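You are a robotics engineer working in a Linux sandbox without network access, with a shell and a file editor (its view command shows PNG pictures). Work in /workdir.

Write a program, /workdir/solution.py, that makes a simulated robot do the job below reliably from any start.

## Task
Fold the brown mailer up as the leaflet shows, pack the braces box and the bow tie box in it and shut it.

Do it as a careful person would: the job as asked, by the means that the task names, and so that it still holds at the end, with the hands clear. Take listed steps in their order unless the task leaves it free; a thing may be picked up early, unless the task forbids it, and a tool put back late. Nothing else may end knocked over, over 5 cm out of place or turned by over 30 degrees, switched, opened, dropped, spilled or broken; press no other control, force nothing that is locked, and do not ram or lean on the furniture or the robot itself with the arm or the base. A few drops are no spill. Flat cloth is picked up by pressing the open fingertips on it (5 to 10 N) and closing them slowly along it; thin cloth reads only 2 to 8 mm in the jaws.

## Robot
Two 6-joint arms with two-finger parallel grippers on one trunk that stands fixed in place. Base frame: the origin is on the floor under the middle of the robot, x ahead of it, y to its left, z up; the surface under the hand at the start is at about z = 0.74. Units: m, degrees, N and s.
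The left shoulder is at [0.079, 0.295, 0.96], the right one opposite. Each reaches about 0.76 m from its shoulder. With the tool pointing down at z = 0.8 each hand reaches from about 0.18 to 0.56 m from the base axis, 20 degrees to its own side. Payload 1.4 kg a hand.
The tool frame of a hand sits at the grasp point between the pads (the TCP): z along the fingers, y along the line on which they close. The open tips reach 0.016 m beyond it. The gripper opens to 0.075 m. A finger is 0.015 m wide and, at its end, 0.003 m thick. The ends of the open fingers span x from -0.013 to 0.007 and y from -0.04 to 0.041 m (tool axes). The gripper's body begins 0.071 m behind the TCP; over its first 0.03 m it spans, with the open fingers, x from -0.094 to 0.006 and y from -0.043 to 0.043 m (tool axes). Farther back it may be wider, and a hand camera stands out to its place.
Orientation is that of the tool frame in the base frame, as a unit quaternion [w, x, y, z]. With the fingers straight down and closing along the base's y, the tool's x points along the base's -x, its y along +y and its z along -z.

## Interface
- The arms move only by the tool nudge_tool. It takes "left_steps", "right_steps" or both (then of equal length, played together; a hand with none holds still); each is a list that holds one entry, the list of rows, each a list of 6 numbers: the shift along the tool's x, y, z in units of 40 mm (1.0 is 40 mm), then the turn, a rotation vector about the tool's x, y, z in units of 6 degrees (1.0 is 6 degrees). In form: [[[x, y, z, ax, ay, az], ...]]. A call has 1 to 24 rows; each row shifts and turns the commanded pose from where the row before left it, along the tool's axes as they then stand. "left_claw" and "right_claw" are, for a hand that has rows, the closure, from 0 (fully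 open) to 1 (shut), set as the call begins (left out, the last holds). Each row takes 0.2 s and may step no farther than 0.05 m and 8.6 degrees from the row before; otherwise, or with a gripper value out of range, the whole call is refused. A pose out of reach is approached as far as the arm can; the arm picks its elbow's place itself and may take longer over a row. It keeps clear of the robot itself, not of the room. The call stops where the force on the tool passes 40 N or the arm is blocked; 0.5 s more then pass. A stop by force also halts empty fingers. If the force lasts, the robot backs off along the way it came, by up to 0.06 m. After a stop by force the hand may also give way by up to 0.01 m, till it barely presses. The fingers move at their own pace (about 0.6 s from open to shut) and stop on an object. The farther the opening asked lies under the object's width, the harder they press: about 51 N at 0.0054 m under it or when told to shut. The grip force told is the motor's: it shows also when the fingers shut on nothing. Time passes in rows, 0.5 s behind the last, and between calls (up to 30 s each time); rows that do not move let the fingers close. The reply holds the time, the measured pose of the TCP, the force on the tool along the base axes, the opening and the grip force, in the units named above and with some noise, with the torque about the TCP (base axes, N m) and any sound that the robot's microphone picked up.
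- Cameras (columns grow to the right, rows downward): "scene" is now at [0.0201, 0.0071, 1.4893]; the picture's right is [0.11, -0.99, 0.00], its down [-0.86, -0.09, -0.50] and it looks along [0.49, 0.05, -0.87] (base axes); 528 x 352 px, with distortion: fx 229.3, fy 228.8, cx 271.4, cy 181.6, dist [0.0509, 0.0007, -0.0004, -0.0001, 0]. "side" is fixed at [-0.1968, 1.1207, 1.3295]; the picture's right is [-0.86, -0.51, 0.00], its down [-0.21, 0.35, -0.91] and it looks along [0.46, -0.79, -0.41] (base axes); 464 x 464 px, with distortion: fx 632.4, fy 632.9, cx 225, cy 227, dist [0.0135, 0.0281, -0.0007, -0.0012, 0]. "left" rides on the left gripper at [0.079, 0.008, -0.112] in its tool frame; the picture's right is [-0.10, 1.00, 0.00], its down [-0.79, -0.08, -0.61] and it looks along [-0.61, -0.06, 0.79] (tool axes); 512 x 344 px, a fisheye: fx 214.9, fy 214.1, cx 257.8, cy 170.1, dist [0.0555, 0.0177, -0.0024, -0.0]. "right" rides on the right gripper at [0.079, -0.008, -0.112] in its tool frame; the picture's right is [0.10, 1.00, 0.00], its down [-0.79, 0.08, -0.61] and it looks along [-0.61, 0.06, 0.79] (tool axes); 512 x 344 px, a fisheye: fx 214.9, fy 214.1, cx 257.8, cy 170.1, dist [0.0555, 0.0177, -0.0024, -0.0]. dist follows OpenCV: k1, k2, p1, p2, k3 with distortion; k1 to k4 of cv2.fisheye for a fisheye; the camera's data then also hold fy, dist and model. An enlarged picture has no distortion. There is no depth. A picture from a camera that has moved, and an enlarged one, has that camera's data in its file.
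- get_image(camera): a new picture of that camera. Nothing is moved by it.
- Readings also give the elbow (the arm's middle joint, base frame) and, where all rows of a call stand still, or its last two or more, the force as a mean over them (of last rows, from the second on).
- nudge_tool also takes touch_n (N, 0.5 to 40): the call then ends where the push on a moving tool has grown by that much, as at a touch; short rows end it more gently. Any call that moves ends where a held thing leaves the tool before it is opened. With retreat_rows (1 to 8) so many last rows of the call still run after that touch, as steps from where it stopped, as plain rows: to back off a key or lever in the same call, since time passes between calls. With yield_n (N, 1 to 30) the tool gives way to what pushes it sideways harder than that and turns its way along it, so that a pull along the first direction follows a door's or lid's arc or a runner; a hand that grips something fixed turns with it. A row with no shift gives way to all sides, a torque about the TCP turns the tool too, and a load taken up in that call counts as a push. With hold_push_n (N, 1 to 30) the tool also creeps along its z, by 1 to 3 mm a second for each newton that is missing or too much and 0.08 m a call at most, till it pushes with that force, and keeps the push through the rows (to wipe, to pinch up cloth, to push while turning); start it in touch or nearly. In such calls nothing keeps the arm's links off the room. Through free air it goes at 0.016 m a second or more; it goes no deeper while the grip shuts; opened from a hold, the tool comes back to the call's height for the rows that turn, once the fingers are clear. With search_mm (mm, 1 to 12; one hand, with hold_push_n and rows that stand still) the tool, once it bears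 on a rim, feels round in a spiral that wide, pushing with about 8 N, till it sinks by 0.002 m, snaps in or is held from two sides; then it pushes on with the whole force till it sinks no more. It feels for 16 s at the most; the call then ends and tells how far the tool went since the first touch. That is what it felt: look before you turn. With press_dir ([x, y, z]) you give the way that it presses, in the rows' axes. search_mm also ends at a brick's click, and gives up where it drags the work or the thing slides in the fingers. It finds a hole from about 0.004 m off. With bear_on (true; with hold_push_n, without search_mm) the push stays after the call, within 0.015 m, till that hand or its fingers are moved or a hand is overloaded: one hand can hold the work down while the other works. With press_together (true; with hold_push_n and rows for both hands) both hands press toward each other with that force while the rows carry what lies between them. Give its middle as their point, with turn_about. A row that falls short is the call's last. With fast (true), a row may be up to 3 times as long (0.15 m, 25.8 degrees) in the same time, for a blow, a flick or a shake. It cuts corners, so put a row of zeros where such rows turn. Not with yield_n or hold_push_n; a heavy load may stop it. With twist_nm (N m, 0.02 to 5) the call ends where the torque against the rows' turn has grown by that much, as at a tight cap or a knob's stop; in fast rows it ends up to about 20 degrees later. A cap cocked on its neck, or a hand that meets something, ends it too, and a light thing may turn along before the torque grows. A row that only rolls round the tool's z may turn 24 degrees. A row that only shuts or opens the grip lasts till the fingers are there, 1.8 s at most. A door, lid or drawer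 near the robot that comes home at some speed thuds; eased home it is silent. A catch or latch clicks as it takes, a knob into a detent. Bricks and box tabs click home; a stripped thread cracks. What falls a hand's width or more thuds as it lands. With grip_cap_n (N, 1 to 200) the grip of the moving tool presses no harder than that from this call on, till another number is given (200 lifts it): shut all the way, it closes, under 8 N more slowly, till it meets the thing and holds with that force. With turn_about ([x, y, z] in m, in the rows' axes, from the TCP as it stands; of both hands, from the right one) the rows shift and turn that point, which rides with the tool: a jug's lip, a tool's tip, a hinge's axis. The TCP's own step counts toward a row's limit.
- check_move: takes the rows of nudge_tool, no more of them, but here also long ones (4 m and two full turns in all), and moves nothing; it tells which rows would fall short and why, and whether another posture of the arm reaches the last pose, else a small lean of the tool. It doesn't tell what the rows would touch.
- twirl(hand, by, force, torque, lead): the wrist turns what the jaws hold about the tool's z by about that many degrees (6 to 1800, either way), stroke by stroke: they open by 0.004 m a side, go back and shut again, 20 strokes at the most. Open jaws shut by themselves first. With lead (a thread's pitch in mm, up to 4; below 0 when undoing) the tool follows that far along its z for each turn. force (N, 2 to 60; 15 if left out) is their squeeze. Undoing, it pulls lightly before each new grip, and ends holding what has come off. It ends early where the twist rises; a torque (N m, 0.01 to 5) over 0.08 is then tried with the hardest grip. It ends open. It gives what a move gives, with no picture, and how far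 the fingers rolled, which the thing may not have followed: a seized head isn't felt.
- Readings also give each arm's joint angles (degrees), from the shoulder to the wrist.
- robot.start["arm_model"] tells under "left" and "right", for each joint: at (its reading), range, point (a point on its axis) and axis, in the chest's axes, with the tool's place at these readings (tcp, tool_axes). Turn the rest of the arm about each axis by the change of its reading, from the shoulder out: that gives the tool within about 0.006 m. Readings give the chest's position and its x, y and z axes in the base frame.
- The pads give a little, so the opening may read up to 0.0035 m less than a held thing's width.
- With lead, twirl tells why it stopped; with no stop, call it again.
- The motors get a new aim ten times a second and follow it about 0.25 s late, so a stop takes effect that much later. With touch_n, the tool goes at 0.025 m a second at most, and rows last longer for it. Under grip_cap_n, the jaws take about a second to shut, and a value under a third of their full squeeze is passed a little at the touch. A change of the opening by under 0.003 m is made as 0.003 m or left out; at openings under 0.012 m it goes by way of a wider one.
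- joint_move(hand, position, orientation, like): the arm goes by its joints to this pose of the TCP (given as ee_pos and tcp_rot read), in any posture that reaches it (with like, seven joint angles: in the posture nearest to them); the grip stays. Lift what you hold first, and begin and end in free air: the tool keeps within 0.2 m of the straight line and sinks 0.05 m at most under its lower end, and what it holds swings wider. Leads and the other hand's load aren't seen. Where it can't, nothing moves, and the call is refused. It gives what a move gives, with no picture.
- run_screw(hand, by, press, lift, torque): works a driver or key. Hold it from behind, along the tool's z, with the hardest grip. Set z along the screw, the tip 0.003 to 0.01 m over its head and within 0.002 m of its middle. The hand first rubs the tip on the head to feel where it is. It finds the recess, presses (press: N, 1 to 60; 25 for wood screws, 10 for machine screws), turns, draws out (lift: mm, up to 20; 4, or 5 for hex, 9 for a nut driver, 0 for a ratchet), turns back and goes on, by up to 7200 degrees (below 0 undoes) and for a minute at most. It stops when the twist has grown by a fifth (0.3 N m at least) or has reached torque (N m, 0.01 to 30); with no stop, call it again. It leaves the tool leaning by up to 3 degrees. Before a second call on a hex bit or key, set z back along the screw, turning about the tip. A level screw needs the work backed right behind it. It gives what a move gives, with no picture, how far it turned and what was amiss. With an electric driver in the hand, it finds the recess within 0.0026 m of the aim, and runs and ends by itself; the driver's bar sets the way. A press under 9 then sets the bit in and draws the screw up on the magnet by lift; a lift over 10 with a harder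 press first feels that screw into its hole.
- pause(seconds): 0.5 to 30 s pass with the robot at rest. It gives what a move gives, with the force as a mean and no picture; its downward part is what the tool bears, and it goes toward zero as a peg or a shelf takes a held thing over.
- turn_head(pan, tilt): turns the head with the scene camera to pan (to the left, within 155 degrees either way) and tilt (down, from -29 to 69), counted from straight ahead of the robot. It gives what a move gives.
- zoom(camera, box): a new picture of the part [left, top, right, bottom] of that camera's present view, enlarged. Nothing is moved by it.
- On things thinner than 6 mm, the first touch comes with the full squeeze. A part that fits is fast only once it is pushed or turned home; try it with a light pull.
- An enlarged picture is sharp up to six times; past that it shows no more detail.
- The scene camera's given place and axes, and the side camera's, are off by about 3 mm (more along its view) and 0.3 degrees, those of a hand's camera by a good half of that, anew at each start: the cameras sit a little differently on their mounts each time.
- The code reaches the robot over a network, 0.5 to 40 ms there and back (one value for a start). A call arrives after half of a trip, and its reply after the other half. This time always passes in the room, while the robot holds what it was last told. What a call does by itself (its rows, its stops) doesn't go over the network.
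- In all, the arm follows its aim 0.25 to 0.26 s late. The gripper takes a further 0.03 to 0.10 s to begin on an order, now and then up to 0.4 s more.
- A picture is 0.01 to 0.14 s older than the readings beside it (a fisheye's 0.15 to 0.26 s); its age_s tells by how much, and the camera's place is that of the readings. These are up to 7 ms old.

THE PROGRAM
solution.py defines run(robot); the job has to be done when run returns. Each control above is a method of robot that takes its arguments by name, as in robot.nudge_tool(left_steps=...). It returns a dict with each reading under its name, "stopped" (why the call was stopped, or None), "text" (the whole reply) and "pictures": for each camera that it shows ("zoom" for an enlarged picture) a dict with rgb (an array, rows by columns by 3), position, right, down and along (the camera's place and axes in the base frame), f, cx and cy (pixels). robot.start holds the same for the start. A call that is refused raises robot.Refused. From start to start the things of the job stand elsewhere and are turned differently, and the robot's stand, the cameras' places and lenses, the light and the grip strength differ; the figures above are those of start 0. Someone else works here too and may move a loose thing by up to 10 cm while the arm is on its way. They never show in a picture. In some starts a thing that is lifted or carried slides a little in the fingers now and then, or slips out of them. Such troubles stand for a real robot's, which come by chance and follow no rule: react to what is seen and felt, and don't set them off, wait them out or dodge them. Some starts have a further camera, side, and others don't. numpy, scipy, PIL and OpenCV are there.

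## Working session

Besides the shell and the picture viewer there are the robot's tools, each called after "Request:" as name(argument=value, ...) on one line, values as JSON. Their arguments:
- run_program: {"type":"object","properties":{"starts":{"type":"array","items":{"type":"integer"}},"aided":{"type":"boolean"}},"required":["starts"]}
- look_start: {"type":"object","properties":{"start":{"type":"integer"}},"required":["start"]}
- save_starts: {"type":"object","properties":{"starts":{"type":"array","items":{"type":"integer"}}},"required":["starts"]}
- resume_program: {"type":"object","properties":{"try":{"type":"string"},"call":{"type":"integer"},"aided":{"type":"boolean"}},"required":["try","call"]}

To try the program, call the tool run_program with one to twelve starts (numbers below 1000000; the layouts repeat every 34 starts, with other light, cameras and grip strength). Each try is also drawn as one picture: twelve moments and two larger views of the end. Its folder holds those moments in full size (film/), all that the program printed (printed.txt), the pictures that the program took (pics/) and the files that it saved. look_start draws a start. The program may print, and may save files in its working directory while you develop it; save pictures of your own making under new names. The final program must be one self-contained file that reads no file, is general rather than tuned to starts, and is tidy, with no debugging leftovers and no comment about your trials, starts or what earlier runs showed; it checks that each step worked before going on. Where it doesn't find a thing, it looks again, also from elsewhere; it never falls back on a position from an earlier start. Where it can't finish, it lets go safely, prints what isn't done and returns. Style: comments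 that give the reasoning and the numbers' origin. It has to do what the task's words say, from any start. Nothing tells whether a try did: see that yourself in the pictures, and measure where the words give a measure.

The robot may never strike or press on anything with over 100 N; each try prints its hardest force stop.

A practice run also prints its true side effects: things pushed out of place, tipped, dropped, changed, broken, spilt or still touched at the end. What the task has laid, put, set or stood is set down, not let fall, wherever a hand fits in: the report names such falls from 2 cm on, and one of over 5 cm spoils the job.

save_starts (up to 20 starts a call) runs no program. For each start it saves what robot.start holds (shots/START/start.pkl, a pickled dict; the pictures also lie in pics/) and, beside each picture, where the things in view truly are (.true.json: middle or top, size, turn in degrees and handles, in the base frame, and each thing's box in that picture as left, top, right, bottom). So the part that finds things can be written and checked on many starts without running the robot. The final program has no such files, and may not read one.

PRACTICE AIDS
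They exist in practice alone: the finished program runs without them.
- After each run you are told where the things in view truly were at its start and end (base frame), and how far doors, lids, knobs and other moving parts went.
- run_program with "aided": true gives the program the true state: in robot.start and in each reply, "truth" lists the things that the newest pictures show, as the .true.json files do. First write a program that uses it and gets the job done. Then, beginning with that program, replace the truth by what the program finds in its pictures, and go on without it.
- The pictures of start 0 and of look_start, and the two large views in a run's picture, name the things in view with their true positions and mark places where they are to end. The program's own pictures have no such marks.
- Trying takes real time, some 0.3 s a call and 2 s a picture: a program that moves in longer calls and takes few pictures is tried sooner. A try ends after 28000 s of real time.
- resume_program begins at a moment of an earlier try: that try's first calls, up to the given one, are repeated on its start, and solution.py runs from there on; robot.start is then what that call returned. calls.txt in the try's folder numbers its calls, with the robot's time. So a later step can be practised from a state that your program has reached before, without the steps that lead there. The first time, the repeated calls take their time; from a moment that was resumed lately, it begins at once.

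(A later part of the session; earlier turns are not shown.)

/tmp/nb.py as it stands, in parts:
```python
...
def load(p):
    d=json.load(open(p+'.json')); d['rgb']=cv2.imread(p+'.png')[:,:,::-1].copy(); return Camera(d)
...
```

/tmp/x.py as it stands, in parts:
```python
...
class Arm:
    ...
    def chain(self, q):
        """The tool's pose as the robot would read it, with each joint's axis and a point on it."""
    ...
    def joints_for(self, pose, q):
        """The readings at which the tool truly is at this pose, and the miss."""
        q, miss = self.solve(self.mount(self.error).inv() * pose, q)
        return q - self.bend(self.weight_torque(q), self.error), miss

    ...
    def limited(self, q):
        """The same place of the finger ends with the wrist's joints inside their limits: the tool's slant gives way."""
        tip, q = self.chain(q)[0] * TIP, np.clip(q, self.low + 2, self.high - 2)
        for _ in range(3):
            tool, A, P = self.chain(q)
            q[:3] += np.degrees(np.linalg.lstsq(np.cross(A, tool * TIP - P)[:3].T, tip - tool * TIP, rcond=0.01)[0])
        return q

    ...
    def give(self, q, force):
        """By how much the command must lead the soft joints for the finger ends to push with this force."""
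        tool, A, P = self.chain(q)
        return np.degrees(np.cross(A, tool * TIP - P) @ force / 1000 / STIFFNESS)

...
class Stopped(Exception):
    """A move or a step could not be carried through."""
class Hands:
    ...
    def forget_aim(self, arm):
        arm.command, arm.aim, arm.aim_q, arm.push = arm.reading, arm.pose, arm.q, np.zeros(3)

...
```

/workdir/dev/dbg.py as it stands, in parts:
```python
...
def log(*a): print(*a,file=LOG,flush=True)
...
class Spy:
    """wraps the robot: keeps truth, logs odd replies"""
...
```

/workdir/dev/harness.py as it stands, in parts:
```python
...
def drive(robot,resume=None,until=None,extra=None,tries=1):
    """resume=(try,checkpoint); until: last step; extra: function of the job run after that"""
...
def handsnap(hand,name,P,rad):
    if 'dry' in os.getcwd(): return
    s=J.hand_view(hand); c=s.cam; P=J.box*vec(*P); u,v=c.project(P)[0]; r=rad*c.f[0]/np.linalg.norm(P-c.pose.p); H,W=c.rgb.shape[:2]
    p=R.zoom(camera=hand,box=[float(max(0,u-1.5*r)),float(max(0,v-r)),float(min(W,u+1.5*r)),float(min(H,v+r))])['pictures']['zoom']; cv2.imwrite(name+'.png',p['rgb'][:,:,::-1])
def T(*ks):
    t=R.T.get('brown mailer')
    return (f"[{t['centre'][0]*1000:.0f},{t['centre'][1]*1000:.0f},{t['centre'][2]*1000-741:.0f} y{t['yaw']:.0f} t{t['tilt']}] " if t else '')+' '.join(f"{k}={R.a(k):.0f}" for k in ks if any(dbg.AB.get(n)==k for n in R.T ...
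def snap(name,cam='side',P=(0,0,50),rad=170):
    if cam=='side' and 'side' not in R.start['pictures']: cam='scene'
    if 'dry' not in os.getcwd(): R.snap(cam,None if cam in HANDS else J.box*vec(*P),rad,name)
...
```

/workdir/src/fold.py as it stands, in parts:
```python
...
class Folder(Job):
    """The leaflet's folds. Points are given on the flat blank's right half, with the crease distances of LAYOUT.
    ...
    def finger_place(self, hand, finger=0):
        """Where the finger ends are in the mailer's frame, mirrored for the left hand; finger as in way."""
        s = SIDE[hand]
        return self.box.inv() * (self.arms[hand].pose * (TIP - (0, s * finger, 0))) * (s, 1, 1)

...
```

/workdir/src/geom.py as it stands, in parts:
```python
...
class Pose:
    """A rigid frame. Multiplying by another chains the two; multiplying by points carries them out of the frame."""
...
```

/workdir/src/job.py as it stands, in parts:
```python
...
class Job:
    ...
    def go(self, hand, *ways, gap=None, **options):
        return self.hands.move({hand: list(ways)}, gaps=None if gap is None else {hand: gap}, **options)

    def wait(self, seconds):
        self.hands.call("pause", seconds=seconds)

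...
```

```bash
cd /workdir && N=$(ls runs | tail -1 | cut -c1-3) && grep -h "in hand" runs/${N}_*/log.txt | grep -o "\[\[.*" | sort | uniq -c | tr '\n' ' '; echo; W=130 dev/S $N 'TROUBLE|  end|down False|not there|gap 0'
```

```text
      1 [[-10], [2]]       1 [[-16], [-10]]       1 [[-16], [-12]]       1 [[-16], [-16]]       2 [[-6], [0]]       4 [[-6], [2]]       2 [[-8], [0]]       2 [[-8], [2]]       1 [[0], [-16]]       1 [[0], [-4]]       1 [[0], [-6]]       1 [[0], [-8]]       1 [[2], [-10]]       1 [[2], [-16]]       4 [[2], [-6]]       5 [[2], [-8]]       1 [[4], [-10]]       1 [[4], [-6]]       5 [[4], [-8]]       1 [[6], [-10]]       3 [[6], [-8]]       1 [[8], [-6]]       4 [[8], [-8]] 
[83] close call 628 t 966  
  end [376,-9,0 y-94 t0] B=91 lid=91 tuck=88 rw=93 lw=94 F=89
[84] close call 601 t 934  
  end [378,2,0 y-90 t0] B=91 lid=91 tuck=88 rw=93 lw=94 F=89
[85] pack2 call 625 t 950 STOPPED close it did not hold in 3 tries [] 
  down False left 38.6 [  4.2 -16.1  87.2] [385,-1,0 y-90 t0]  [0.37, 0.046, 0.794] 27
  end [347,45,0 y-89 t0] B=90 lid=14 tuck=86 rw=93 lw=92 F=89
  TROUBLE the fingers missed the right wall ['bring:148']
  TROUBLE the fingers missed the right wall ['bring:148']
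[86] close call 637 t 972  
  end [373,-2,0 y-90 t0] B=91 lid=91 tuck=88 rw=93 lw=94 F=89
[87] close call 672 t 1032  
  end [372,-1,0 y-90 t0] B=91 lid=91 tuck=88 rw=94 lw=93 F=89
[88] pack2 call 612 t 918 STOPPED close it did not hold in 3 tries [] 
  end [0,368,-638 y30 t98] B=91 lid=74 tuck=101 rw=88 lw=93 F=89
  TROUBLE the fingers missed the right wall ['bring:148']
  TROUBLE the fingers missed the right wall ['bring:148']
[89] close call 631 t 971  
  end [381,-4,0 y-92 t0] B=91 lid=91 tuck=88 rw=94 lw=93 F=89
[90] close call 609 t 957  
  end [384,-7,0 y-91 t0] B=91 lid=91 tuck=88 rw=93 lw=93 F=89
[91] close call 614 t 946  
  end [378,3,0 y-92 t0] B=91 lid=91 tuck=88 rw=94 lw=93 F=89
[92] close call 638 t 983  
  gap 0.0
  down False left 15.2 [307.1  -3.4  20. ] [392,-3,0 y-91 t0]  [0.395, 0.328, 0.749] 0
  end [385,-6,0 y-91 t0] B=91 lid=91 tuck=88 rw=93 lw=94 F=89
[93] close call 653 t 1000  
  end [367,1,0 y-90 t0] B=91 lid=91 tuck=88 rw=93 lw=94 F=89
[94] close call 631 t 973  
  gap 0.0
  end [386,9,0 y-92 t0] B=91 lid=91 tuck=88 rw=94 lw=92 F=89
```

```bash
cd /workdir && sed -n '/== pack1/,$p' runs/117_start88/log.txt | cut -c1-170 | head -34; echo; sed -n '/== pack1/,$p' runs/117_start85/log.txt | cut -c1-170 | head -30; echo; for d in runs/1{01,08,09,10,15,17}_*; do echo -n "$(basename $d | cut -c10-):$(grep -m1 '^  tucked' $d/log.txt | grep -o 'lid=[-0-9]* tuck=[0-9]*' | sed 's/lid=//;s/ tuck=/\//') "; done
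```

```text
== pack1 call 595 t 890
  share bow tie box 0.0
  locate bow tie box 0.59 [484. 368. 740.]
  near by bow tie box 0.57 [-7.5  0.2  0. ] -6
  gap 53.8
  in hand bow tie box [[4], [-6]]
  down True left 53.8 [ 0.9  0.7 28.1] [390,0,0 y-90 t0]  [0.39, 0.001, 0.772] 4
  track [387.8   0.3 -90.1] [390,0,0 y-90 t0]  
  share bow tie box 0.29
== pack2 call 612 t 918
  lit 92.7
  hold [ 89.7 -21.9  59.2] [-1.  -0.8 19.6]
  over [390,0,0 y-90 t0] B=89 lid=46 tuck=84 rw=93 lw=94 F=90 [2.5 1.2 2.4]
   51 [389,-1,0 y-91 t0] B=89 lid=49 tuck=95 rw=93 lw=94 F=90 [1.2 2.1 3.6] 58 [2.4 1.8 1.7]
   51 [389,-1,0 y-91 t0] B=91 lid=48 tuck=120 rw=93 lw=94 F=90 [-0.7 -1.   2.8] 42 [1.8 2.2 0.6]
   57 [389,-1,0 y-91 t0] B=91 lid=53 tuck=122 rw=93 lw=94 F=90 [1.2 1.2 2.5] 44 [-0.2  0.9  2.8]
   64 [389,-1,0 y-91 t0] B=91 lid=59 tuck=125 rw=93 lw=94 F=90 [2.5 1.4 1.8] 44 [-2.   1.   2.3]
   71 [389,-1,0 y-91 t0] B=91 lid=66 tuck=125 rw=93 lw=94 F=90 [ 2.4 -1.1  2.3] 44 [-1.6  0.4  1.3]
   76 [389,-1,0 y-91 t0] B=91 lid=68 tuck=117 rw=93 lw=94 F=90 [-1.8 -3.   3.6] 47 [-3.7 -0.1 -0.5]
   80 [389,-1,0 y-91 t0] B=91 lid=71 tuck=103 rw=93 lw=94 F=90 [ 0.3 -2.6  2.5] 56 [-6.3 -0.7 -1.2]
   84 [388,-1,0 y-91 t0] B=91 lid=78 tuck=100 rw=93 lw=94 F=90 [ 0.7 -1.7  2.5] 70 [-4.4 -2.9 -0. ]
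   ~~ 628 nudge_tool [-6. 59. 20.] -3.0 achieve:147/close_lid:76/release:28/withdraw:87
   ~~ 629 joint_move [-166.  386.   78.] 10.0 achieve:147/close_lid:76/release:28/withdraw:88/rest:48
   ~~ 630 nudge_tool [-229.  -84. -744.] -66.0 achieve:147/close_lid:77
   >> 630  ['heard: click, click, thud, thud, thud']
   ~~ 631 nudge_tool [13.  8.  8.] 180.0 achieve:147/close_lid:79/withdraw:87
  tucked [0,368,-638 y30 t98] B=91 lid=74 tuck=101 rw=88 lw=93 F=89
  track [206.7  85.2 -90.1] [0,368,-638 y30 t98]  
   >> 636  ['right hand out of reach, approached as far as the arm can: row 3 (row 3: the arm would mee']
   >> 637  ['right hand out of reach, approached as far as the arm can: row 1 (row 1: the arm would mee']
  hold [  4.9 -36.9  97.6] [ 0.1  0.3 -0.2]
  pressed home [0,368,-638 y30 t98] B=91 lid=74 tuck=101 rw=88 lw=93 F=89
  end [0,368,-638 y30 t98] B=91 lid=74 tuck=101 rw=88 lw=93 F=89
  track [230.1  47.6 -90.7] [0,368,-638 y30 t98]  lid=27/74

== pack1 call 609 t 926
  share bow tie box 0.0
  locate bow tie box 0.7 [428. 368. 740.]
  near by bow tie box 0.56 [-9.  -4.1  0. ] 176
  gap 53.900000000000006
  in hand bow tie box [[2], [-6]]
  down False left 38.6 [  4.2 -16.1  87.2] [385,-1,0 y-90 t0]  [0.37, 0.046, 0.794] 27
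  track [385.8  -0.9 -89.9] [385,-1,0 y-90 t0]  
  share bow tie box 0.26
== pack2 call 625 t 950
  lit 54.8
  hold [ 89.5 -21.1  59.6] [-1.1  1.2 22.4]
   ~~ 632 nudge_tool [-6. -2.  0.] -3.0 achieve:147/close_lid:64
  over [379,-3,0 y-93 t0] B=91 lid=14 tuck=85 rw=93 lw=93 F=90 [ 6.  -0.2  6. ]
   ~~ 633 nudge_tool [-6. -1.  0.] -3.0 achieve:147/close_lid:72
   51 [373,-4,0 y-96 t0] B=91 lid=12 tuck=90 rw=93 lw=93 F=90 [ 0.9 -2.6  8.6] 59 [-20.5  -0.1  -4.9]
   51 [372,-4,1 y-97 t0] B=91 lid=10 tuck=96 rw=93 lw=93 F=90 [ 7.5 -0.4  2.6] 53 [-15.5  -1.2  -5.8]
   ~~ 635 nudge_tool [-8. -2.  0.] -2.0 achieve:147/close_lid:72
   57 [364,-6,1 y-99 t0] B=91 lid=16 tuck=97 rw=93 lw=92 F=90 [ 8.5 -2.6  0.2] 52 [-6.9 -0.  -8.6]
   ~~ 636 nudge_tool [-8.  1. -1.] -1.0 achieve:147/close_lid:72
   64 [356,-5,0 y-100 t0] B=91 lid=23 tuck=98 rw=93 lw=93 F=90 [8.4 3.6 3.9] 52 [  1.5  -0.2 -12.4]
   71 [355,-5,0 y-100 t0] B=91 lid=28 tuck=98 rw=93 lw=93 F=90 [5.1 2.  9.3] 52 [  1.8  -0.7 -16.5]
   76 [355,-5,0 y-100 t0] B=91 lid=21 tuck=99 rw=93 lw=93 F=90 [-2.4 -7.1 19.8] 52 [ -8.9   0.3 -21. ]
   80 [355,-5,0 y-100 t0] B=91 lid=21 tuck=102 rw=93 lw=93 F=90 [ 3.3 -3.  14.2] 58 [-12.7  -0.5 -17. ]
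   84 [355,-5,0 y-100 t0] B=91 lid=28 tuck=96 rw=93 lw=93 F=90 [ 5.8 -3.9 12.7] 71 [-12.9  -2.6 -12.6]
   ~~ 641 nudge_tool [-28.   7.   0.] 4.0 achieve:147/close_lid:76/release:28/withdraw:87
   ~~ 643 nudge_tool [ 8. -1. 28.] 1.0 achieve:147/close_lid:77
   ~~ 644 nudge_tool [-11.  -7. -28.] 2.0 achieve:147/close_lid:79/withdraw:87
  tucked [323,-6,0 y-93 t0] B=89 lid=14 tuck=86 rw=93 lw=92 F=90
  track [345.   -6.8 -93.1] [323,-6,0 y-93 t0]  

34:73/102 35:74/101 36:90/90 37:73/102 38:72/102 39:73/102 40:74/102 43:75/101 44:89/91 53:73/102 41:73/102 42:78/99 45:74/102 46:74/101 47:73/102 48:74/102 49: 50:74/102 49:73/102 51:74/102 52:65/104 54:74/102 55:72/102 56:73/102 57:74/101 58:73/102 59:72/102 63:72/102 60:74/101 61:73/102 62:76/100 64:74/101 65:73/102 66:72/102 67:77/100 68:74/101 69:73/102 70:74/102 71:90/90 72:76/101 73:73/102 74:72/102 75:66/104 76:73/102 77: 78:88/92 79:73/102 80:76/100 81:72/102 82:77/100 83:78/99 84:78/99 85:14/86 86:76/100 87:74/101 88:74/101 89:74/102 90:75/101 91:74/102 92:75/101 93:73/102 94:90/90 
```

View /workdir/runs/117_start85/film.png

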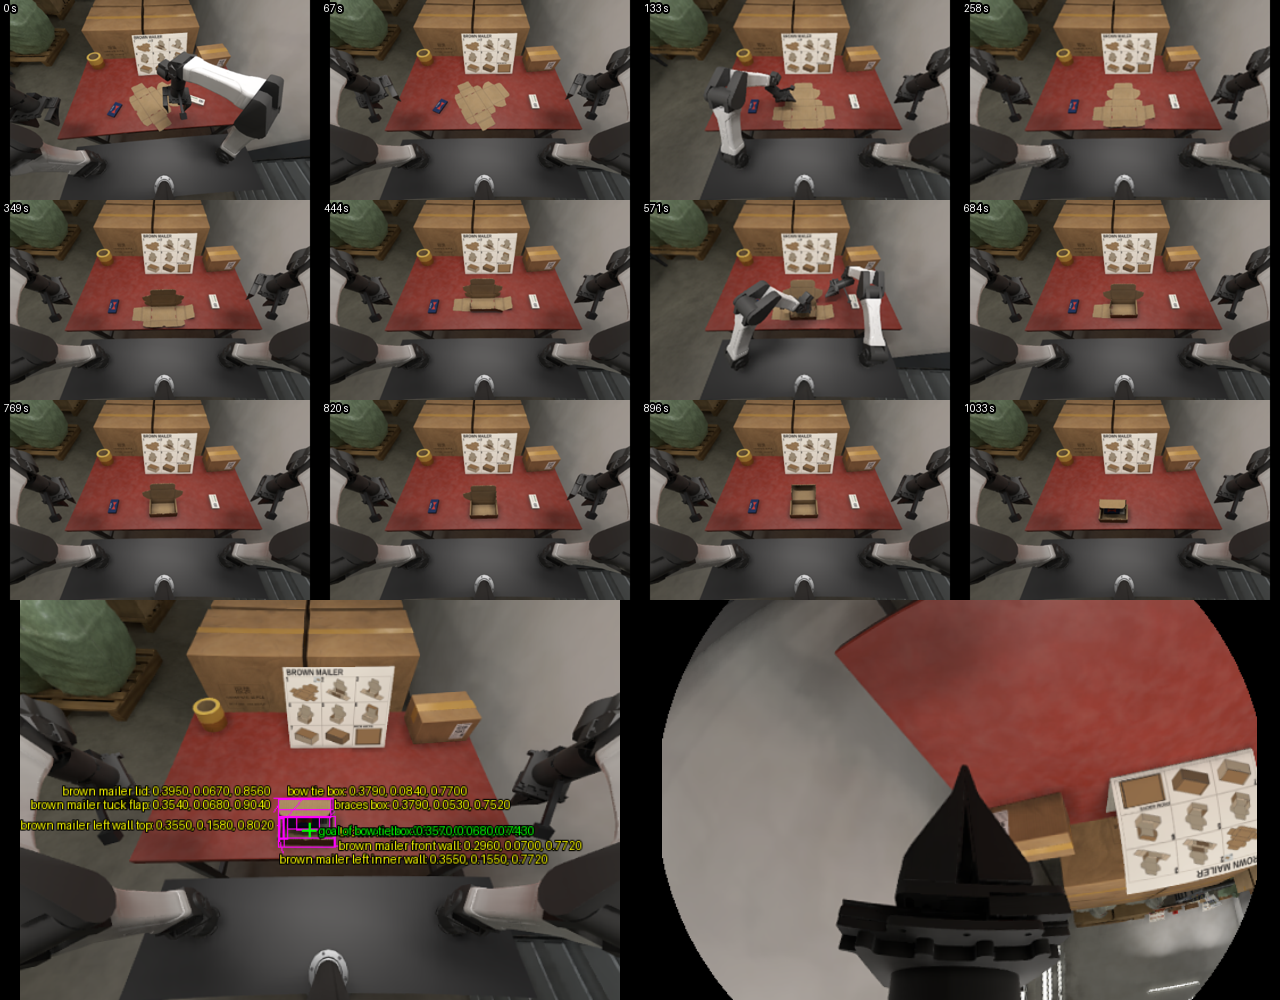

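```bash
cd /workdir && sed -n 1,75p src/fold.py; ls runs/117_start88/pics | head -5; cat src/mailer.py | sed -n 1,80p
```

```text
from job import *
# ---
# ---------------------------------------------------------------- Folding

class Folder(Job):
    """The leaflet's folds. Points are given on the flat blank's right half, with the crease distances of LAYOUT.

    Most folds are swept by a finger behind the flap. Its path is that of a spot on the flap, so it does not rub,
    and the few newtons of push take up the arm's lag and the fingers' flex.
    """

    # ---- Holding the work

    def hold(self, hand, point, tilt, lean, roll=92, gap=0, force=28, height=CARD):
        """Presses the card down with the finger ends, which come in from 50 mm above the walls.

        28 N resist some 12 N sideways at a friction of 0.45, and stay under the 40 N at which a call stops.
        """
        def way(z, force=0):
            return self.way(hand, (*point, height + z), tilt, lean, roll=roll, push=-force * UP)

        self.approach(hand, way(12), gap, back=113 - height, up=20)
        self.go(hand, way(0), way(-2, force), step=5)
        log('  hold', self.finger_place(hand), self.arms[hand].force)  # DEV

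    def release(self, hand):
        """Ends a hold, backing out to well above the walls."""
        self.withdraw(hand, back=max(50, TABLE + 120 - self.arms[hand].pose.p[2]), up=20)

    def finger_place(self, hand, finger=0):
        """Where the finger ends are in the mailer's frame, mirrored for the left hand; finger as in way."""
        s = SIDE[hand]
        return self.box.inv() * (self.arms[hand].pose * (TIP - (0, s * finger, 0))) * (s, 1, 1)

    def pinches(self, hand):
        """One layer of card reads 2 mm between the pads, and empty jaws read 0."""
        return 1 < self.arms[hand].gap < 4

    def on_side_wall(self, hand, height=21, force=0, y=0, lean=33):
        """The waypoint astride a locked side wall, whose middle lies at x = 90.5."""
        return self.way(hand, (90.5, y, height), 0, lean, push=-force * UP)

    def grip_side(self, hand, height=42, lean=48):
        """Takes a locked side wall between the jaws and presses it on the table: this also keeps the box from tipping."""
        self.approach(hand, self.on_side_wall(hand, height, 0, -14, lean), gap=30, back=25, up=45, out=60)
        self.go(hand, self.arms[hand].aim, gap=0, grip_cap_n=200)
        self.go(hand, self.on_side_wall(hand, height, 15, -14, lean))
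        log('  grip', self.arms[hand].gap, self.finger_place(hand), T())  # DEV
        if not 5 < self.arms[hand].gap < 16:  # outer wall, ear and inner wall make 9 mm
            raise Stopped(f"the fingers missed the {hand} wall")

    def let_go_wall(self, hand):
        """The push comes off before the jaws open, or the hand would drop into the box."""
        self.go(hand, self.arms[hand].aim)
        self.go(hand, self.arms[hand].aim, gap=30)
        self.withdraw(hand, back=25, up=45, out=60)

    # ---- A side flap as the handle of the flat blank

    def on_flap(self, hand, outer, bend, depth=28, lean=15, y=0):
        """The waypoint with a side flap's inner wall between the jaws, depth mm in from its edge at x = 217.

        outer is the outer wall's angle. The two creases of the wall top lie only 7 mm apart and share bend.
        """
        inner = min(bend / 2, 12)
        folds = {"right outer wall": outer, "right wall top": bend - inner, "right inner wall": inner}
        return self.way(hand, on_panel("right inner wall", (217 - depth, y, CARD / 2), folds), 90 - outer - bend, lean)

    def scoop_side(self, hand):
        """Gets the edge of a side flap that lies flat between the jaws.

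        A finger is as thick as the card and cannot get under it. So the outer finger feels for the table and then
        for the cut edge, bears on that with 4 N and lifts it by friction. 26 mm at the end of the 57 mm inner wall
        pass the crease's elastic range, so the edge stays a little off the table and a second lift gets a surer
        purchase. Then the hand tilts over and slips the finger under.
000_left.json
000_left.png
000_right.json
000_right.png
000_scene.json
from geom import *
# ---
# ---------------------------------------------------------------- The mailer and the goods

# The mailer as measured in pictures of the flat blank. Its frame: the origin lies under the middle of
# the floor, y runs toward the lid, x to the right. For each panel: the panel it hangs on, the way it
# runs from its crease, the crease's distance from the origin, and the outline. Only the right half is
# listed: a panel that spans the middle gives half its outline, the others have a mirrored twin.
CARD = 3.0  # the card's thickness
RIM = 64.0  # the height of the finished walls: 61 mm on top of the floor
LAYOUT = {
    "floor": (None, None, 0, [(93.3, -56.5), (93.3, 56.5)]),
    "front": ("floor", (0, -1), 56.5, [(89.8, -116.8), (89.8, -56.5)]),
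    "back": ("floor", (0, 1), 56.5, [(89.8, 56.5), (89.8, 117.5)]),
    "lid": ("back", (0, 1), 117.5, [(82, 117.5), (82, 227.2)]),
    "tuck": ("lid", (0, 1), 227.2, [(77, 227.2), (77, 258), (74, 269), (66, 277), (55, 280)]),
    "front ear": ("front", (1, 0), 89.8,
                  [(89.8, -114.8), (116, -113), (141, -98.5), (141, -62.5), (137.5, -58.8), (89.8, -58.8)]),
    "back ear": ("back", (1, 0), 89.8,
                 [(89.8, 58.8), (137.5, 58.8), (141, 62.5), (141, 98.5), (116, 113), (89.8, 114.8)]),
    "wing": ("lid", (1, 0), 82, [(82, 119.5), (95, 122), (110, 132), (122, 146), (133, 165), (133, 201), (82, 219)]),
    "outer wall": ("floor", (1, 0), 93.3, [(93.3, -57.7), (154.3, -57.7), (154.3, 57.7), (93.3, 57.7)]),
    "wall top": ("outer wall", (1, 0), 154.3, [(154.3, -54), (161.1, -54), (161.1, 54), (154.3, 54)]),
    "inner wall": ("wall top", (1, 0), 161.1, [(161.1, -54), (218, -50.5), (218, 50.5), (161.1, 54)]),
}


def build_panels():
    """name -> (parent, a point on the crease, the crease's axis, the outline anticlockwise)."""
    panels = {}
    for name, (parent, way, distance, outline) in LAYOUT.items():
        way, right = vec(*way or (0, 1), 0), np.array(outline, float)
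        left = right[::-1] * (-1, 1)
        if way[0] == 0:
            halves = [(name, parent, way, np.vstack([right, left]))]
        else:
            halves = [(f"{hand} {name}", parent if parent in panels else f"{hand} {parent}", w, o)
                      for hand, w, o in (("right", way, right), ("left", -way, left))]
        for key, above, w, o in halves:
            panels[key] = (above, w * distance + UP * CARD / 2, np.cross(w, UP), o)
    return panels


PANELS = build_panels()


def panel_poses(folds):
    """Each panel's displacement from its flat place, for these crease angles (0 where left out)."""
    poses = {None: Pose()}
    for name, (parent, point, axis, _) in PANELS.items():
        poses[name] = poses[parent] * turn_about(point, axis * folds[name]) if folds.get(name) else poses[parent]
    return poses


def on_panel(panel, point, folds):
    """Where a point of the flat blank lies at these crease angles."""
    return panel_poses(folds)[panel] * point


def slab(outline, thickness):
    """Points round the lower and upper rim of a convex plate, close enough to follow a fisheye's bending."""
    outline = np.asarray(outline, float)
    rim = np.vstack([np.linspace(a, b, int(np.linalg.norm(b - a) / 40) + 1, endpoint=False)
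                     for a, b in zip(outline, np.roll(outline, -1, 0))])
    return np.vstack([np.c_[rim, np.full(len(rim), z)] for z in (0, thickness)])


PLATES = {name: slab(panel[3], CARD) for name, panel in PANELS.items()}
CORNERS = {name: np.array([(x, y, z) for z in (0, CARD) for x, y in panel[3]]) for name, panel in PANELS.items()}


def mailer_shape(folds):
    poses = panel_poses(folds)
    return [poses[name] * plate for name, plate in PLATES.items()]


# The two things to pack, with length, width and height as measured in pictures. Side by side they would leave the
# fingers no room, but stacked they are only 36 mm high. The longer one goes in first.
GOODS = {"braces box": (120, 52, 18), "bow tie box": (110, 55, 18)}
```

```bash
cd /workdir && ls runs/117_start88/pics | grep -c side; cat > solution.py <<'E'
import sys; sys.path[:0]=['/workdir/dev']
from harness import *
import fold
def release(self,hand):
    if hand=='left':
        a=self.arms[hand]
        log('  before', self.finger_place(hand), a.force, a.gap, T('lid','lw','lo','lt','li'))
        handsnap('left','h0',(-88,-22,64),60); snap('s0','side',(-88,-22,64),90); snap('c0','scene',(-88,-22,64),90)
        pose=a.aim; self.go(hand,pose)
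        log('  off', self.finger_place(hand), a.force, T('lid','lw','lo','lt','li'))
        for b in (5,10,20,40):
            self.go(hand,pose*Pose((0,0,-b))); R.get_image(camera='scene'); log('  back',b,self.finger_place(hand), a.force, T('lid','lw','lo','lt','li'))
        handsnap('left','h1',(-88,-22,64),60); snap('s1','side',(-88,-22,64),130); snap('c1','scene',(-88,-22,64),130)
        raise Stopped('x')
fold.Folder.release=release
def run(robot): drive(robot,resume=('117_start88','pack2'),tries=1)
E
```

```text
2
```

Request:
resume_program(try="117_start88", call=612, aided=true)

```text
start 88: the program ran to its end; ended at 963 s after 51 calls; force stops 0; side effects: none; picture: runs/118_start88/film.png
truly, at the start (base frame, m): brown mailer middle [0.427, 0.084, 0.741], turned -65.0 degrees; braces box middle [0.435, -0.225, 0.749], turned -173.0 degrees; brown mailer inside top [0.431, 0.086, 0.743], turned -65.0 degrees; bow tie box middle [0.479, 0.365, 0.749], turned 11.0 degrees; brown mailer right front ear middle [0.397, -0.056, 0.741], turned to -0.0 degrees (shut 90.0, open 0.0); brown mailer front wall middle [0.348, 0.047, 0.741], turned to 0.0 degrees (shut 90.0, open 0.0); brown mailer right outer wall middle [0.479, -0.029, 0.741], turned to -0.0 degrees (shut 90.0, open 0.0); brown mailer left front ear middle [0.301, 0.152, 0.741], turned to -0.0 degrees (shut 90.0, open 0.0); brown mailer right wall top middle [0.493, -0.059, 0.741], turned to 0.0 degrees (shut 90.0, open 0.0); brown mailer right inner wall middle [0.507, -0.09, 0.741], turned to 0.0 degrees (shut 90.0, open 0.0); brown mailer left outer wall middle [0.375, 0.196, 0.741], turned to -0.0 degrees (shut 90.0, open 0.0); brown mailer left inner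 wall middle [0.347, 0.257, 0.741], turned to 0.0 degrees (shut 90.0, open 0.0); brown mailer right back ear middle [0.553, 0.016, 0.741], turned to 0.0 degrees (shut 90.0, open 0.0); brown mailer back wall middle [0.506, 0.121, 0.741], turned to -0.0 degrees (shut 90.0, open 0.0); brown mailer left wall top middle [0.361, 0.227, 0.741], turned to 0.0 degrees (shut 90.0, open 0.0); brown mailer left back ear middle [0.456, 0.224, 0.741], turned to 0.0 degrees (shut 90.0, open 0.0)
truly, at the end (base frame, m): brown mailer middle [0.386, -0.001, 0.741], turned -92.0 degrees; braces box middle [0.385, -0.003, 0.752], turned -91.0 degrees; brown mailer inside top [0.39, -0.001, 0.743], turned -92.0 degrees; bow tie box middle [0.386, 0.0, 0.77], turned -92.0 degrees; brown mailer right wall top middle [0.383, -0.091, 0.803], turned to 83.0 degrees (shut 90.0, open 0.0); brown mailer left wall top middle [0.388, 0.089, 0.803], turned to 88.7 degrees (shut 90.0, open 0.0); brown mailer right lid wing middle [0.379, -0.082, 0.804], turned to 93.0 degrees (shut 90.0, open 0.0); brown mailer left lid wing middle [0.383, 0.08, 0.804], turned to 93.4 degrees (shut 90.0, open 0.0); brown mailer right front ear middle [0.352, -0.09, 0.771], turned to 89.5 degrees (shut 90.0, open 0.0); brown mailer left front ear middle [0.357, 0.09, 0.771], turned to 89.5 degrees (shut 90.0, open 0.0); brown mailer right outer wall middle [0.383, -0.094, 0.772], turned to 89.6 degrees (shut 90.0, open 0.0); brown mailer left outer wall middle [0.389, 0.093, 0.772], turned to 89.6 degrees (shut 90.0, open 0.0); brown mailer right inner wall middle [0.383, -0.087, 0.773], turned to 96.3 degrees (shut 90.0, open 0.0); brown mailer left inner wall middle [0.388, 0.085, 0.773], turned to 90.7 degrees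 (shut 90.0, open 0.0); brown mailer right back ear middle [0.414, -0.092, 0.77], turned to 89.5 degrees (shut 90.0, open 0.0); brown mailer left back ear middle [0.419, 0.088, 0.77], turned to 89.5 degrees (shut 90.0, open 0.0)
truly, parts that move: brown mailer right front ear turns from 90 (shut) to 0 (open) degrees: -0 at the start, -27.6 to 150.2 on the way, 89.5 at the end; brown mailer front wall turns from 90 (shut) to 0 (open) degrees: 0 at the start, 0 to 146.3 on the way, 89.6 at the end; brown mailer right outer wall turns from 90 (shut) to 0 (open) degrees: -0 at the start, -0.2 to 90.4 on the way, 89.6 at the end; brown mailer left front ear turns from 90 (shut) to 0 (open) degrees: -0 at the start, -19.6 to 145.2 on the way, 89.5 at the end; brown mailer right wall top turns from 90 (shut) to 0 (open) degrees: 0 at the start, -0.1 to 98 on the way, 83 at the end; brown mailer right inner wall turns from 90 (shut) to 0 (open) degrees: 0 at the start, -2 to 109.7 on the way, 96.3 at the end; brown mailer left outer wall turns from 90 (shut) to 0 (open) degrees: -0 at the start, -0 to 90.4 on the way, 89.6 at the end; brown mailer left inner wall turns from 90 (shut) to 0 (open) degrees: 0 at the start, 0 to 107 on the way, 90.7 at the end
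```

```bash
cd /workdir && D=$(ls runs | tail -1) && echo $D && cut -c1-170 runs/$D/log.txt | head -40; cat dev/mont.py | head -20; ls runs/$D/*.png
```

```text
118_start88
  track [387.5  -0.  -90.1] [390,0,0 y-90 t0]  
  lit 91.8
  hold [ 89.8 -21.7  59.1] [-0.7 -0.5 18.9]
  over [390,0,0 y-90 t0] B=89 lid=46 tuck=84 rw=93 lw=94 F=90 [3.5 1.3 2.2]
   51 [389,-1,0 y-91 t0] B=89 lid=48 tuck=93 rw=93 lw=94 F=90 [-0.8  0.   1.9] 58 [2.  2.1 0.8]
   51 [389,-1,0 y-91 t0] B=91 lid=48 tuck=116 rw=93 lw=94 F=90 [-0.2 -0.1  3.5] 44 [2.3 1.9 0.7]
   57 [389,-1,0 y-91 t0] B=91 lid=55 tuck=120 rw=93 lw=94 F=90 [1.2 1.9 2.6] 44 [1.5 1.9 3.4]
   64 [389,-1,0 y-91 t0] B=91 lid=63 tuck=120 rw=93 lw=94 F=90 [0.6 1.8 3.9] 44 [1.1 2.4 3.8]
   71 [389,-1,0 y-91 t0] B=91 lid=70 tuck=119 rw=93 lw=94 F=90 [-0.7  1.   4.2] 44 [0.9 2.  3.9]
   76 [389,-1,0 y-91 t0] B=91 lid=72 tuck=108 rw=93 lw=94 F=90 [-2.3 -2.3  3.4] 49 [-2.1  1.2  1.5]
   80 [389,-1,0 y-91 t0] B=91 lid=73 tuck=102 rw=93 lw=94 F=90 [-1.8 -2.8  2.3] 56 [-6.2 -2.2  0.1]
   84 [389,-1,0 y-91 t0] B=91 lid=77 tuck=100 rw=93 lw=94 F=90 [1.4 0.3 1.8] 70 [-10.   -4.1  -0.1]
  before [ 89.2 -22.7  59.4] [ 0.6 -0.3 18.1] 0.0 [389,-1,0 y-91 t0] lid=77 lw=94 lo=90 lt=90 li=91
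  off [ 87.8 -21.8  64. ] [-2.  -0.9  1. ] [388,-1,0 y-91 t0] lid=77 lw=93 lo=90 lt=90 li=91
  back 5 [ 90.8 -23.   64.7] [ 1.4 -0.4 -1.1] [387,-1,0 y-92 t0] lid=78 lw=93 lo=90 lt=89 li=91
  back 10 [ 95.5 -23.9  66.3] [-0.2 -0.9 -0.9] [387,-1,0 y-92 t0] lid=78 lw=93 lo=90 lt=89 li=91
  back 20 [105.4 -24.5  70.3] [ 0.2 -0.9 -1.5] [387,-1,0 y-92 t0] lid=78 lw=93 lo=90 lt=89 li=91
  back 40 [122.2 -26.9  80.3] [ 2.5 -1.8 -2.1] [387,-1,0 y-92 t0] lid=78 lw=93 lo=90 lt=89 li=91
  TROUBLE x ['close_lid:76']
  track [383.1   0.  -91. ] [386,-1,0 y-92 t0]  lid=38/66
  lit 80.8
STOPPED close it did not hold in 1 tries []
import sys,glob,cv2,numpy as np,os
# usage: mont.py out cols scale pattern...   (patterns relative to newest run unless they hold a /)
out,cols,sc=sys.argv[1],int(sys.argv[2]),float(sys.argv[3])
run=sorted(glob.glob('/workdir/runs/*'),key=lambda d:int(os.path.basename(d).split('_')[0]))[-1]
fs=[]
for p in sys.argv[4:]: fs+=sorted(glob.glob(p if p.startswith(('/','runs')) else run+'/'+p))
ims=[]; os.path.exists("/workdir/v/"+out+".png") and os.remove("/workdir/v/"+out+".png")
for f in fs:
    im=cv2.imread(f); W,H=int(528*sc),int(354*sc); k=min(W/im.shape[1],H/im.shape[0]); im=cv2.resize(im,None,fx=k,fy=k,interpolation=cv2.INTER_CUBIC if k>1 else cv2.INTER_AREA)
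    if os.environ.get('G'): im=(255*(im/255.)**float(os.environ['G'])).astype(np.uint8)
    c=np.zeros((H,W,3),np.uint8); c[:im.shape[0],:im.shape[1]]=im[:H,:W]
    cv2.putText(c,(os.path.basename(os.path.dirname(f))+' ' if os.environ.get('D') else '')+os.path.basename(f)[:-4],(4,14),0,0.45,(0,255,255),1); ims.append(c)
while len(ims)%cols: ims.append(np.zeros_like(ims[0]))
cv2.imwrite('/workdir/v/'+out+'.png',np.vstack([np.hstack(ims[i:i+cols]) for i in range(0,len(ims),cols)])); print(run,len(fs))
runs/118_start88/c0.png
runs/118_start88/c1.png
runs/118_start88/film.png
runs/118_start88/h0.png
runs/118_start88/h1.png
runs/118_start88/s0.png
runs/118_start88/s1.png
```

```bash
cd /workdir && cat > solution.py <<'E'
import sys; sys.path[:0]=['/workdir/dev']
from harness import *
def run(robot):
    r=Spy(robot); builtins.log=log; builtins.R=r
    n,j=pickle.load(open('/workdir/runs/117_start88/ck_pack2.pkl','rb')); j.hands.robot=r; builtins.J=j
    j.wait(0.5)
    log(j.finger_place('left'), j.arms['left'].force, j.finger_place('right'), j.arms['right'].force)
    handsnap('left','h0',(-88,-22,64),45); snap('s0','side',(-88,-22,64),70); snap('c0','scene',(-88,-22,64),90); snap('s1','side',(0,0,64),190)
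    log(T('lid','lw','lo','lt','li','lfe','lbe'))
E
```

```text
(no output)
```

Request:
resume_program(try="117_start88", call=628, aided=true)

```text
start 88: the program ran to its end; ended at 948 s after 8 calls; force stops 0; side effects: wj mailer lid is still touched; wj mailer left roll is still touched; picture: runs/119_start88/film.png
truly, at the start (base frame, m): brown mailer middle [0.427, 0.084, 0.741], turned -65.0 degrees; braces box middle [0.435, -0.225, 0.749], turned -173.0 degrees; brown mailer inside top [0.431, 0.086, 0.743], turned -65.0 degrees; bow tie box middle [0.479, 0.365, 0.749], turned 11.0 degrees; brown mailer right front ear middle [0.397, -0.056, 0.741], turned to -0.0 degrees (shut 90.0, open 0.0); brown mailer front wall middle [0.348, 0.047, 0.741], turned to 0.0 degrees (shut 90.0, open 0.0); brown mailer right outer wall middle [0.479, -0.029, 0.741], turned to -0.0 degrees (shut 90.0, open 0.0); brown mailer left front ear middle [0.301, 0.152, 0.741], turned to -0.0 degrees (shut 90.0, open 0.0); brown mailer right wall top middle [0.493, -0.059, 0.741], turned to 0.0 degrees (shut 90.0, open 0.0); brown mailer right inner wall middle [0.507, -0.09, 0.741], turned to 0.0 degrees (shut 90.0, open 0.0); brown mailer left outer wall middle [0.375, 0.196, 0.741], turned to -0.0 degrees (shut 90.0, open 0.0); brown mailer left inner wall middle [0.347, 0.257, 0.741], turned to 0.0 degrees (shut 90.0, open 0.0); brown mailer right back ear middle [0.553, 0.016, 0.741], turned to 0.0 degrees (shut 90.0, open 0.0); brown mailer back wall middle [0.506, 0.121, 0.741], turned to -0.0 degrees (shut 90.0, open 0.0); brown mailer left wall top middle [0.361, 0.227, 0.741], turned to 0.0 degrees (shut 90.0, open 0.0); brown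 mailer left back ear middle [0.456, 0.224, 0.741], turned to 0.0 degrees (shut 90.0, open 0.0)
truly, at the end (base frame, m): brown mailer middle [0.381, 0.058, 0.761], turned -94.0 degrees; brown mailer inside top [0.385, 0.058, 0.763], turned -94.0 degrees; bow tie box middle [0.381, 0.053, 0.789], turned -94.0 degrees; brown mailer left wall top middle [0.387, 0.134, 0.84], turned to 82.6 degrees (shut 90.0, open 0.0); brown mailer left lid wing middle [0.385, 0.129, 0.817], turned to 93.4 degrees (shut 90.0, open 0.0); brown mailer left outer wall middle [0.387, 0.143, 0.811], turned to 89.6 degrees (shut 90.0, open 0.0); brown mailer left inner wall middle [0.387, 0.136, 0.81], turned to 96.7 degrees (shut 90.0, open 0.0); brown mailer right wall top middle [0.375, -0.043, 0.803], turned to 83.0 degrees (shut 90.0, open 0.0); brown mailer tuck flap middle [0.327, 0.054, 0.799], turned to 92.4 degrees (shut 90.0, open 0.0); brown mailer lid middle [0.381, 0.045, 0.823], turned to 87.1 degrees (shut 90.0, open 0.0); brown mailer right lid wing middle [0.375, -0.029, 0.784], turned to 93.0 degrees (shut 90.0, open 0.0); brown mailer front wall middle [0.324, 0.056, 0.792], turned to 89.3 degrees (shut 90.0, open 0.0); brown mailer right inner wall middle [0.375, -0.033, 0.775], turned to 96.3 degrees (shut 90.0, open 0.0); brown mailer right outer wall middle [0.375, -0.039, 0.772], turned to 89.6 degrees (shut 90.0, open 0.0); brown mailer right back ear middle [0.406, -0.038, 0.771], turned to 89.5 degrees (shut 90.0, open 0.0); brown mailer back wall middle [0.437, 0.048, 0.791], turned to 91.2 degrees (shut 90.0, open 0.0)
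truly, parts that move: brown mailer right front ear turns from 90 (shut) to 0 (open) degrees: -0 at the start, -0 to 89.5 on the way, 89.5 at the end; brown mailer front wall turns from 90 (shut) to 0 (open) degrees: 0 at the start, 0 to 89.6 on the way, 89.3 at the end; brown mailer right outer wall turns from 90 (shut) to 0 (open) degrees: -0 at the start, -0 to 89.6 on the way, 89.6 at the end; brown mailer left front ear turns from 90 (shut) to 0 (open) degrees: -0 at the start, -0 to 89.5 on the way, 89.5 at the end; brown mailer right wall top turns from 90 (shut) to 0 (open) degrees: 0 at the start, 0 to 83 on the way, 83 at the end; brown mailer right inner wall turns from 90 (shut) to 0 (open) degrees: 0 at the start, 0 to 96.3 on the way, 96.3 at the end; brown mailer left outer wall turns from 90 (shut) to 0 (open) degrees: -0 at the start, -0 to 90.3 on the way, 89.6 at the end; brown mailer left inner wall turns from 90 (shut) to 0 (open) degrees: 0 at the start, 0 to 97 on the way, 96.7 at the end
```

```bash
cd /workdir && D=$(ls runs | tail -1) && echo $D && cut -c1-170 runs/$D/log.txt | head -40; G=0.7 python3 dev/mont.py a 3 0.9 h0.png s0.png s1.png runs/118_start88/h0.png runs/118_start88/s0.png runs/118_start88/c0.png
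```

```text
119_start88
[135.4 -25.8 102.3] [ 0.8 -1.5 -3.9] [ -1.8 -53.2  74.3] [-0.9 -0.2  2.9]
[381,58,20 y-94 t12] lid=87 lw=93 lo=90 lt=83 li=97 lfe=90
/workdir/runs/119_start88 6
```

View /workdir/v/a.png

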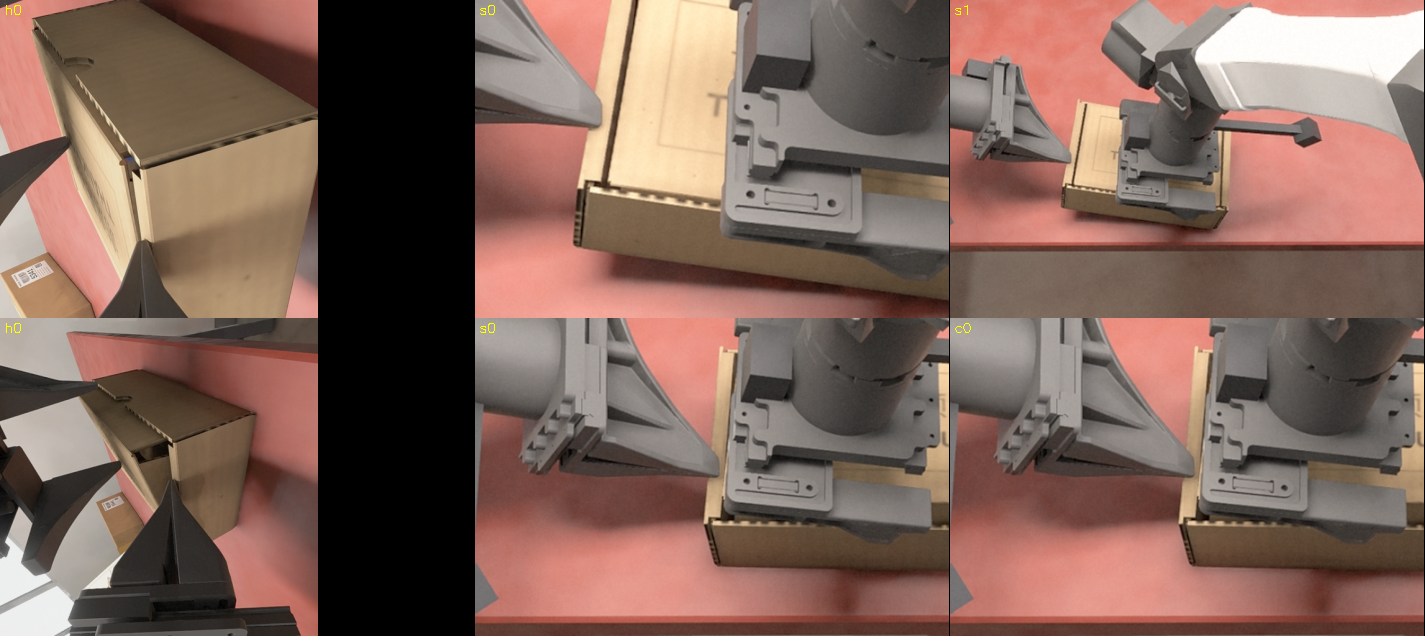

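```bash
cd /workdir && cat > dev/stick.py <<'E'
import sys; sys.path[:0]=['/workdir/dev']
from harness import *
def setup(robot):
    """job at call 627 of 117_start88: commands are rebuilt from the hold's waypoint"""
    r=Spy(robot); builtins.log=log; builtins.R=r
    n,j=pickle.load(open('/workdir/runs/117_start88/ck_pack2.pkl','rb')); j.hands.robot=r; builtins.J=j
    j.wait(0.5)
    a=j.arms['left']; pose,push=j.way('left',(88,-22,RIM-2),60,6,roll=0,push=-20*UP)
    q,_=a.joints_for(pose,a.q); a.aim,a.aim_q,a.push=pose,q,push; a.command=a.chain(a.limited(q)+a.give(q,push))[0]
    j.hands.forget_aim(j.arms['right'])
    return j
def st(tag):
    R.get_image(camera='side'); a=J.arms['left']; log(tag,J.finger_place('left'),a.force,round(a.gap,1),T('lid','lw','lt','li'))
E
cat > solution.py <<'E'
import sys; sys.path[:0]=['/workdir/dev']
from stick import *
def run(robot):
    j=setup(robot); a=j.arms['left']; st('start'); handsnap('left','h0',(-88,-22,60),20); snap('s0','side',(-88,-22,64),35)
    pose=a.aim; j.go('left',pose); st('off')
    for b in (5,10,20):
        j.go('left',pose*Pose((0,0,-b))); st(f'back {b}')
    handsnap('left','h1',j.finger_place('left')*(-1,1,1),20); snap('s1','side',j.finger_place('left')*(-1,1,1),35)
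    for g in (6,15):
        j.go('left',a.aim,gap=g); st(f'gap {g}')
    handsnap('left','h2',j.finger_place('left')*(-1,1,1),20); snap('s2','side',j.finger_place('left')*(-1,1,1),35)
    j.go('left',pose*Pose((0,0,-40))); st('back 40')
E
```

```text
(no output)
```

Request:
resume_program(try="117_start88", call=627, aided=true)

```text
start 88: the program ran to its end; ended at 954 s after 29 calls; force stops 0; side effects: wj mailer lid is still touched; wj mailer left roll is still touched; picture: runs/120_start88/film.png
truly, at the start (base frame, m): brown mailer middle [0.427, 0.084, 0.741], turned -65.0 degrees; braces box middle [0.435, -0.225, 0.749], turned -173.0 degrees; brown mailer inside top [0.431, 0.086, 0.743], turned -65.0 degrees; bow tie box middle [0.479, 0.365, 0.749], turned 11.0 degrees; brown mailer right front ear middle [0.397, -0.056, 0.741], turned to -0.0 degrees (shut 90.0, open 0.0); brown mailer front wall middle [0.348, 0.047, 0.741], turned to 0.0 degrees (shut 90.0, open 0.0); brown mailer right outer wall middle [0.479, -0.029, 0.741], turned to -0.0 degrees (shut 90.0, open 0.0); brown mailer left front ear middle [0.301, 0.152, 0.741], turned to -0.0 degrees (shut 90.0, open 0.0); brown mailer right wall top middle [0.493, -0.059, 0.741], turned to 0.0 degrees (shut 90.0, open 0.0); brown mailer right inner wall middle [0.507, -0.09, 0.741], turned to 0.0 degrees (shut 90.0, open 0.0); brown mailer left outer wall middle [0.375, 0.196, 0.741], turned to -0.0 degrees (shut 90.0, open 0.0); brown mailer left inner wall middle [0.347, 0.257, 0.741], turned to 0.0 degrees (shut 90.0, open 0.0); brown mailer right back ear middle [0.553, 0.016, 0.741], turned to 0.0 degrees (shut 90.0, open 0.0); brown mailer back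 wall middle [0.506, 0.121, 0.741], turned to -0.0 degrees (shut 90.0, open 0.0); brown mailer left wall top middle [0.361, 0.227, 0.741], turned to 0.0 degrees (shut 90.0, open 0.0); brown mailer left back ear middle [0.456, 0.224, 0.741], turned to 0.0 degrees (shut 90.0, open 0.0)
truly, at the end (base frame, m): bow tie box middle [0.38, 0.035, 0.774], turned -93.0 degrees; brown mailer left wall top middle [0.388, 0.125, 0.807], turned to 82.5 degrees (shut 90.0, open 0.0); brown mailer left lid wing middle [0.383, 0.116, 0.79], turned to 93.4 degrees (shut 90.0, open 0.0); brown mailer left front ear middle [0.354, 0.127, 0.777], turned to 89.5 degrees (shut 90.0, open 0.0); brown mailer tuck flap middle [0.327, 0.039, 0.793], turned to 95.7 degrees (shut 90.0, open 0.0); brown mailer left outer wall middle [0.386, 0.128, 0.776], turned to 89.6 degrees (shut 90.0, open 0.0); brown mailer left inner wall middle [0.385, 0.121, 0.778], turned to 96.8 degrees (shut 90.0, open 0.0); brown mailer lid middle [0.382, 0.035, 0.812], turned to 83.4 degrees (shut 90.0, open 0.0); brown mailer front wall middle [0.323, 0.039, 0.78], turned to 89.6 degrees (shut 90.0, open 0.0); brown mailer right wall top middle [0.375, -0.055, 0.807], turned to 83.0 degrees (shut 90.0, open 0.0); brown mailer right lid wing middle [0.372, -0.045, 0.789], turned to 93.0 degrees (shut 90.0, open 0.0); brown mailer right inner wall middle [0.373, -0.051, 0.777], turned to 96.3 degrees (shut 90.0, open 0.0); brown mailer right outer wall middle [0.373, -0.058, 0.776], turned to 89.6 degrees (shut 90.0, open 0.0); brown mailer back wall middle [0.435, 0.031, 0.772], turned to 91.3 degrees (shut 90.0, open 0.0)
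truly, parts that move: brown mailer right front ear turns from 90 (shut) to 0 (open) degrees: -0 at the start, -0 to -0 on the way, -0 at the end; brown mailer front wall turns from 90 (shut) to 0 (open) degrees: 0 at the start, 0 to 89.6 on the way, 89.6 at the end; brown mailer right outer wall turns from 90 (shut) to 0 (open) degrees: -0 at the start, -0 to 89.6 on the way, 89.6 at the end; brown mailer left front ear turns from 90 (shut) to 0 (open) degrees: -0 at the start, -0 to 89.5 on the way, 89.5 at the end; brown mailer right wall top turns from 90 (shut) to 0 (open) degrees: 0 at the start, 0 to 83 on the way, 83 at the end; brown mailer right inner wall turns from 90 (shut) to 0 (open) degrees: 0 at the start, 0 to 96.3 on the way, 96.3 at the end; brown mailer left outer wall turns from 90 (shut) to 0 (open) degrees: -0 at the start, -0 to 90.3 on the way, 89.6 at the end; brown mailer left inner wall turns from 90 (shut) to 0 (open) degrees: 0 at the start, 0 to 97 on the way, 96.8 at the end
```

```bash
cd /workdir && D=$(ls runs | tail -1) && echo $D && cut -c1-170 runs/$D/log.txt | head -40; G=0.7 python3 dev/mont.py a 3 0.9 'h?.png' 's?.png'
```

```text
120_start88
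start [ 89.7 -22.5  59.5] [ 0.5  0.  18.3] 0.0 [388,-1,0 y-91 t0] lid=78 lw=93 lt=83 li=97
off [ 87.9 -22.7  63.4] [-0.5  1.7  1.2] 0.0 [388,-1,0 y-92 t0] lid=78 lw=93 lt=83 li=97
back 5 [ 91.2 -22.6  64.2] [-0.4 -0.5 -2.8] 0.0 [386,0,1 y-92 t0] lid=79 lw=93 lt=83 li=97
   ~~ 12 nudge_tool [-2.  4.  0.] -1.0 
back 10 [ 95.6 -23.3  65.3] [-0.2 -1.7 -3. ] 0.0 [384,4,1 y-93 t1] lid=80 lw=93 lt=83 li=97
   ~~ 14 nudge_tool [-4. 10.  3.] 0.0 
back 20 [105.1 -24.4  68.9] [-0.1 -2.4 -2.5] 0.0 [380,14,4 y-93 t3] lid=83 lw=93 lt=83 li=97
gap 6 [105.2 -24.1  69.6] [ 2.  -0.8 -2.4] 6.1 [382,16,2 y-93 t1] lid=81 lw=93 lt=82 li=97
gap 15 [105.  -23.3  71.9] [ 0.7 -0.8 -1.7] 15.1 [383,17,1 y-94 t0] lid=80 lw=93 lt=82 li=97
   ~~ 28 nudge_tool [-6. 18.  4.] 0.0 
back 40 [122.5 -24.7  78. ] [ 2.5 -1.5 -4.4] 15.1 [377,35,5 y-94 t4] lid=83 lw=93 lt=82 li=97
/workdir/runs/120_start88 6
```

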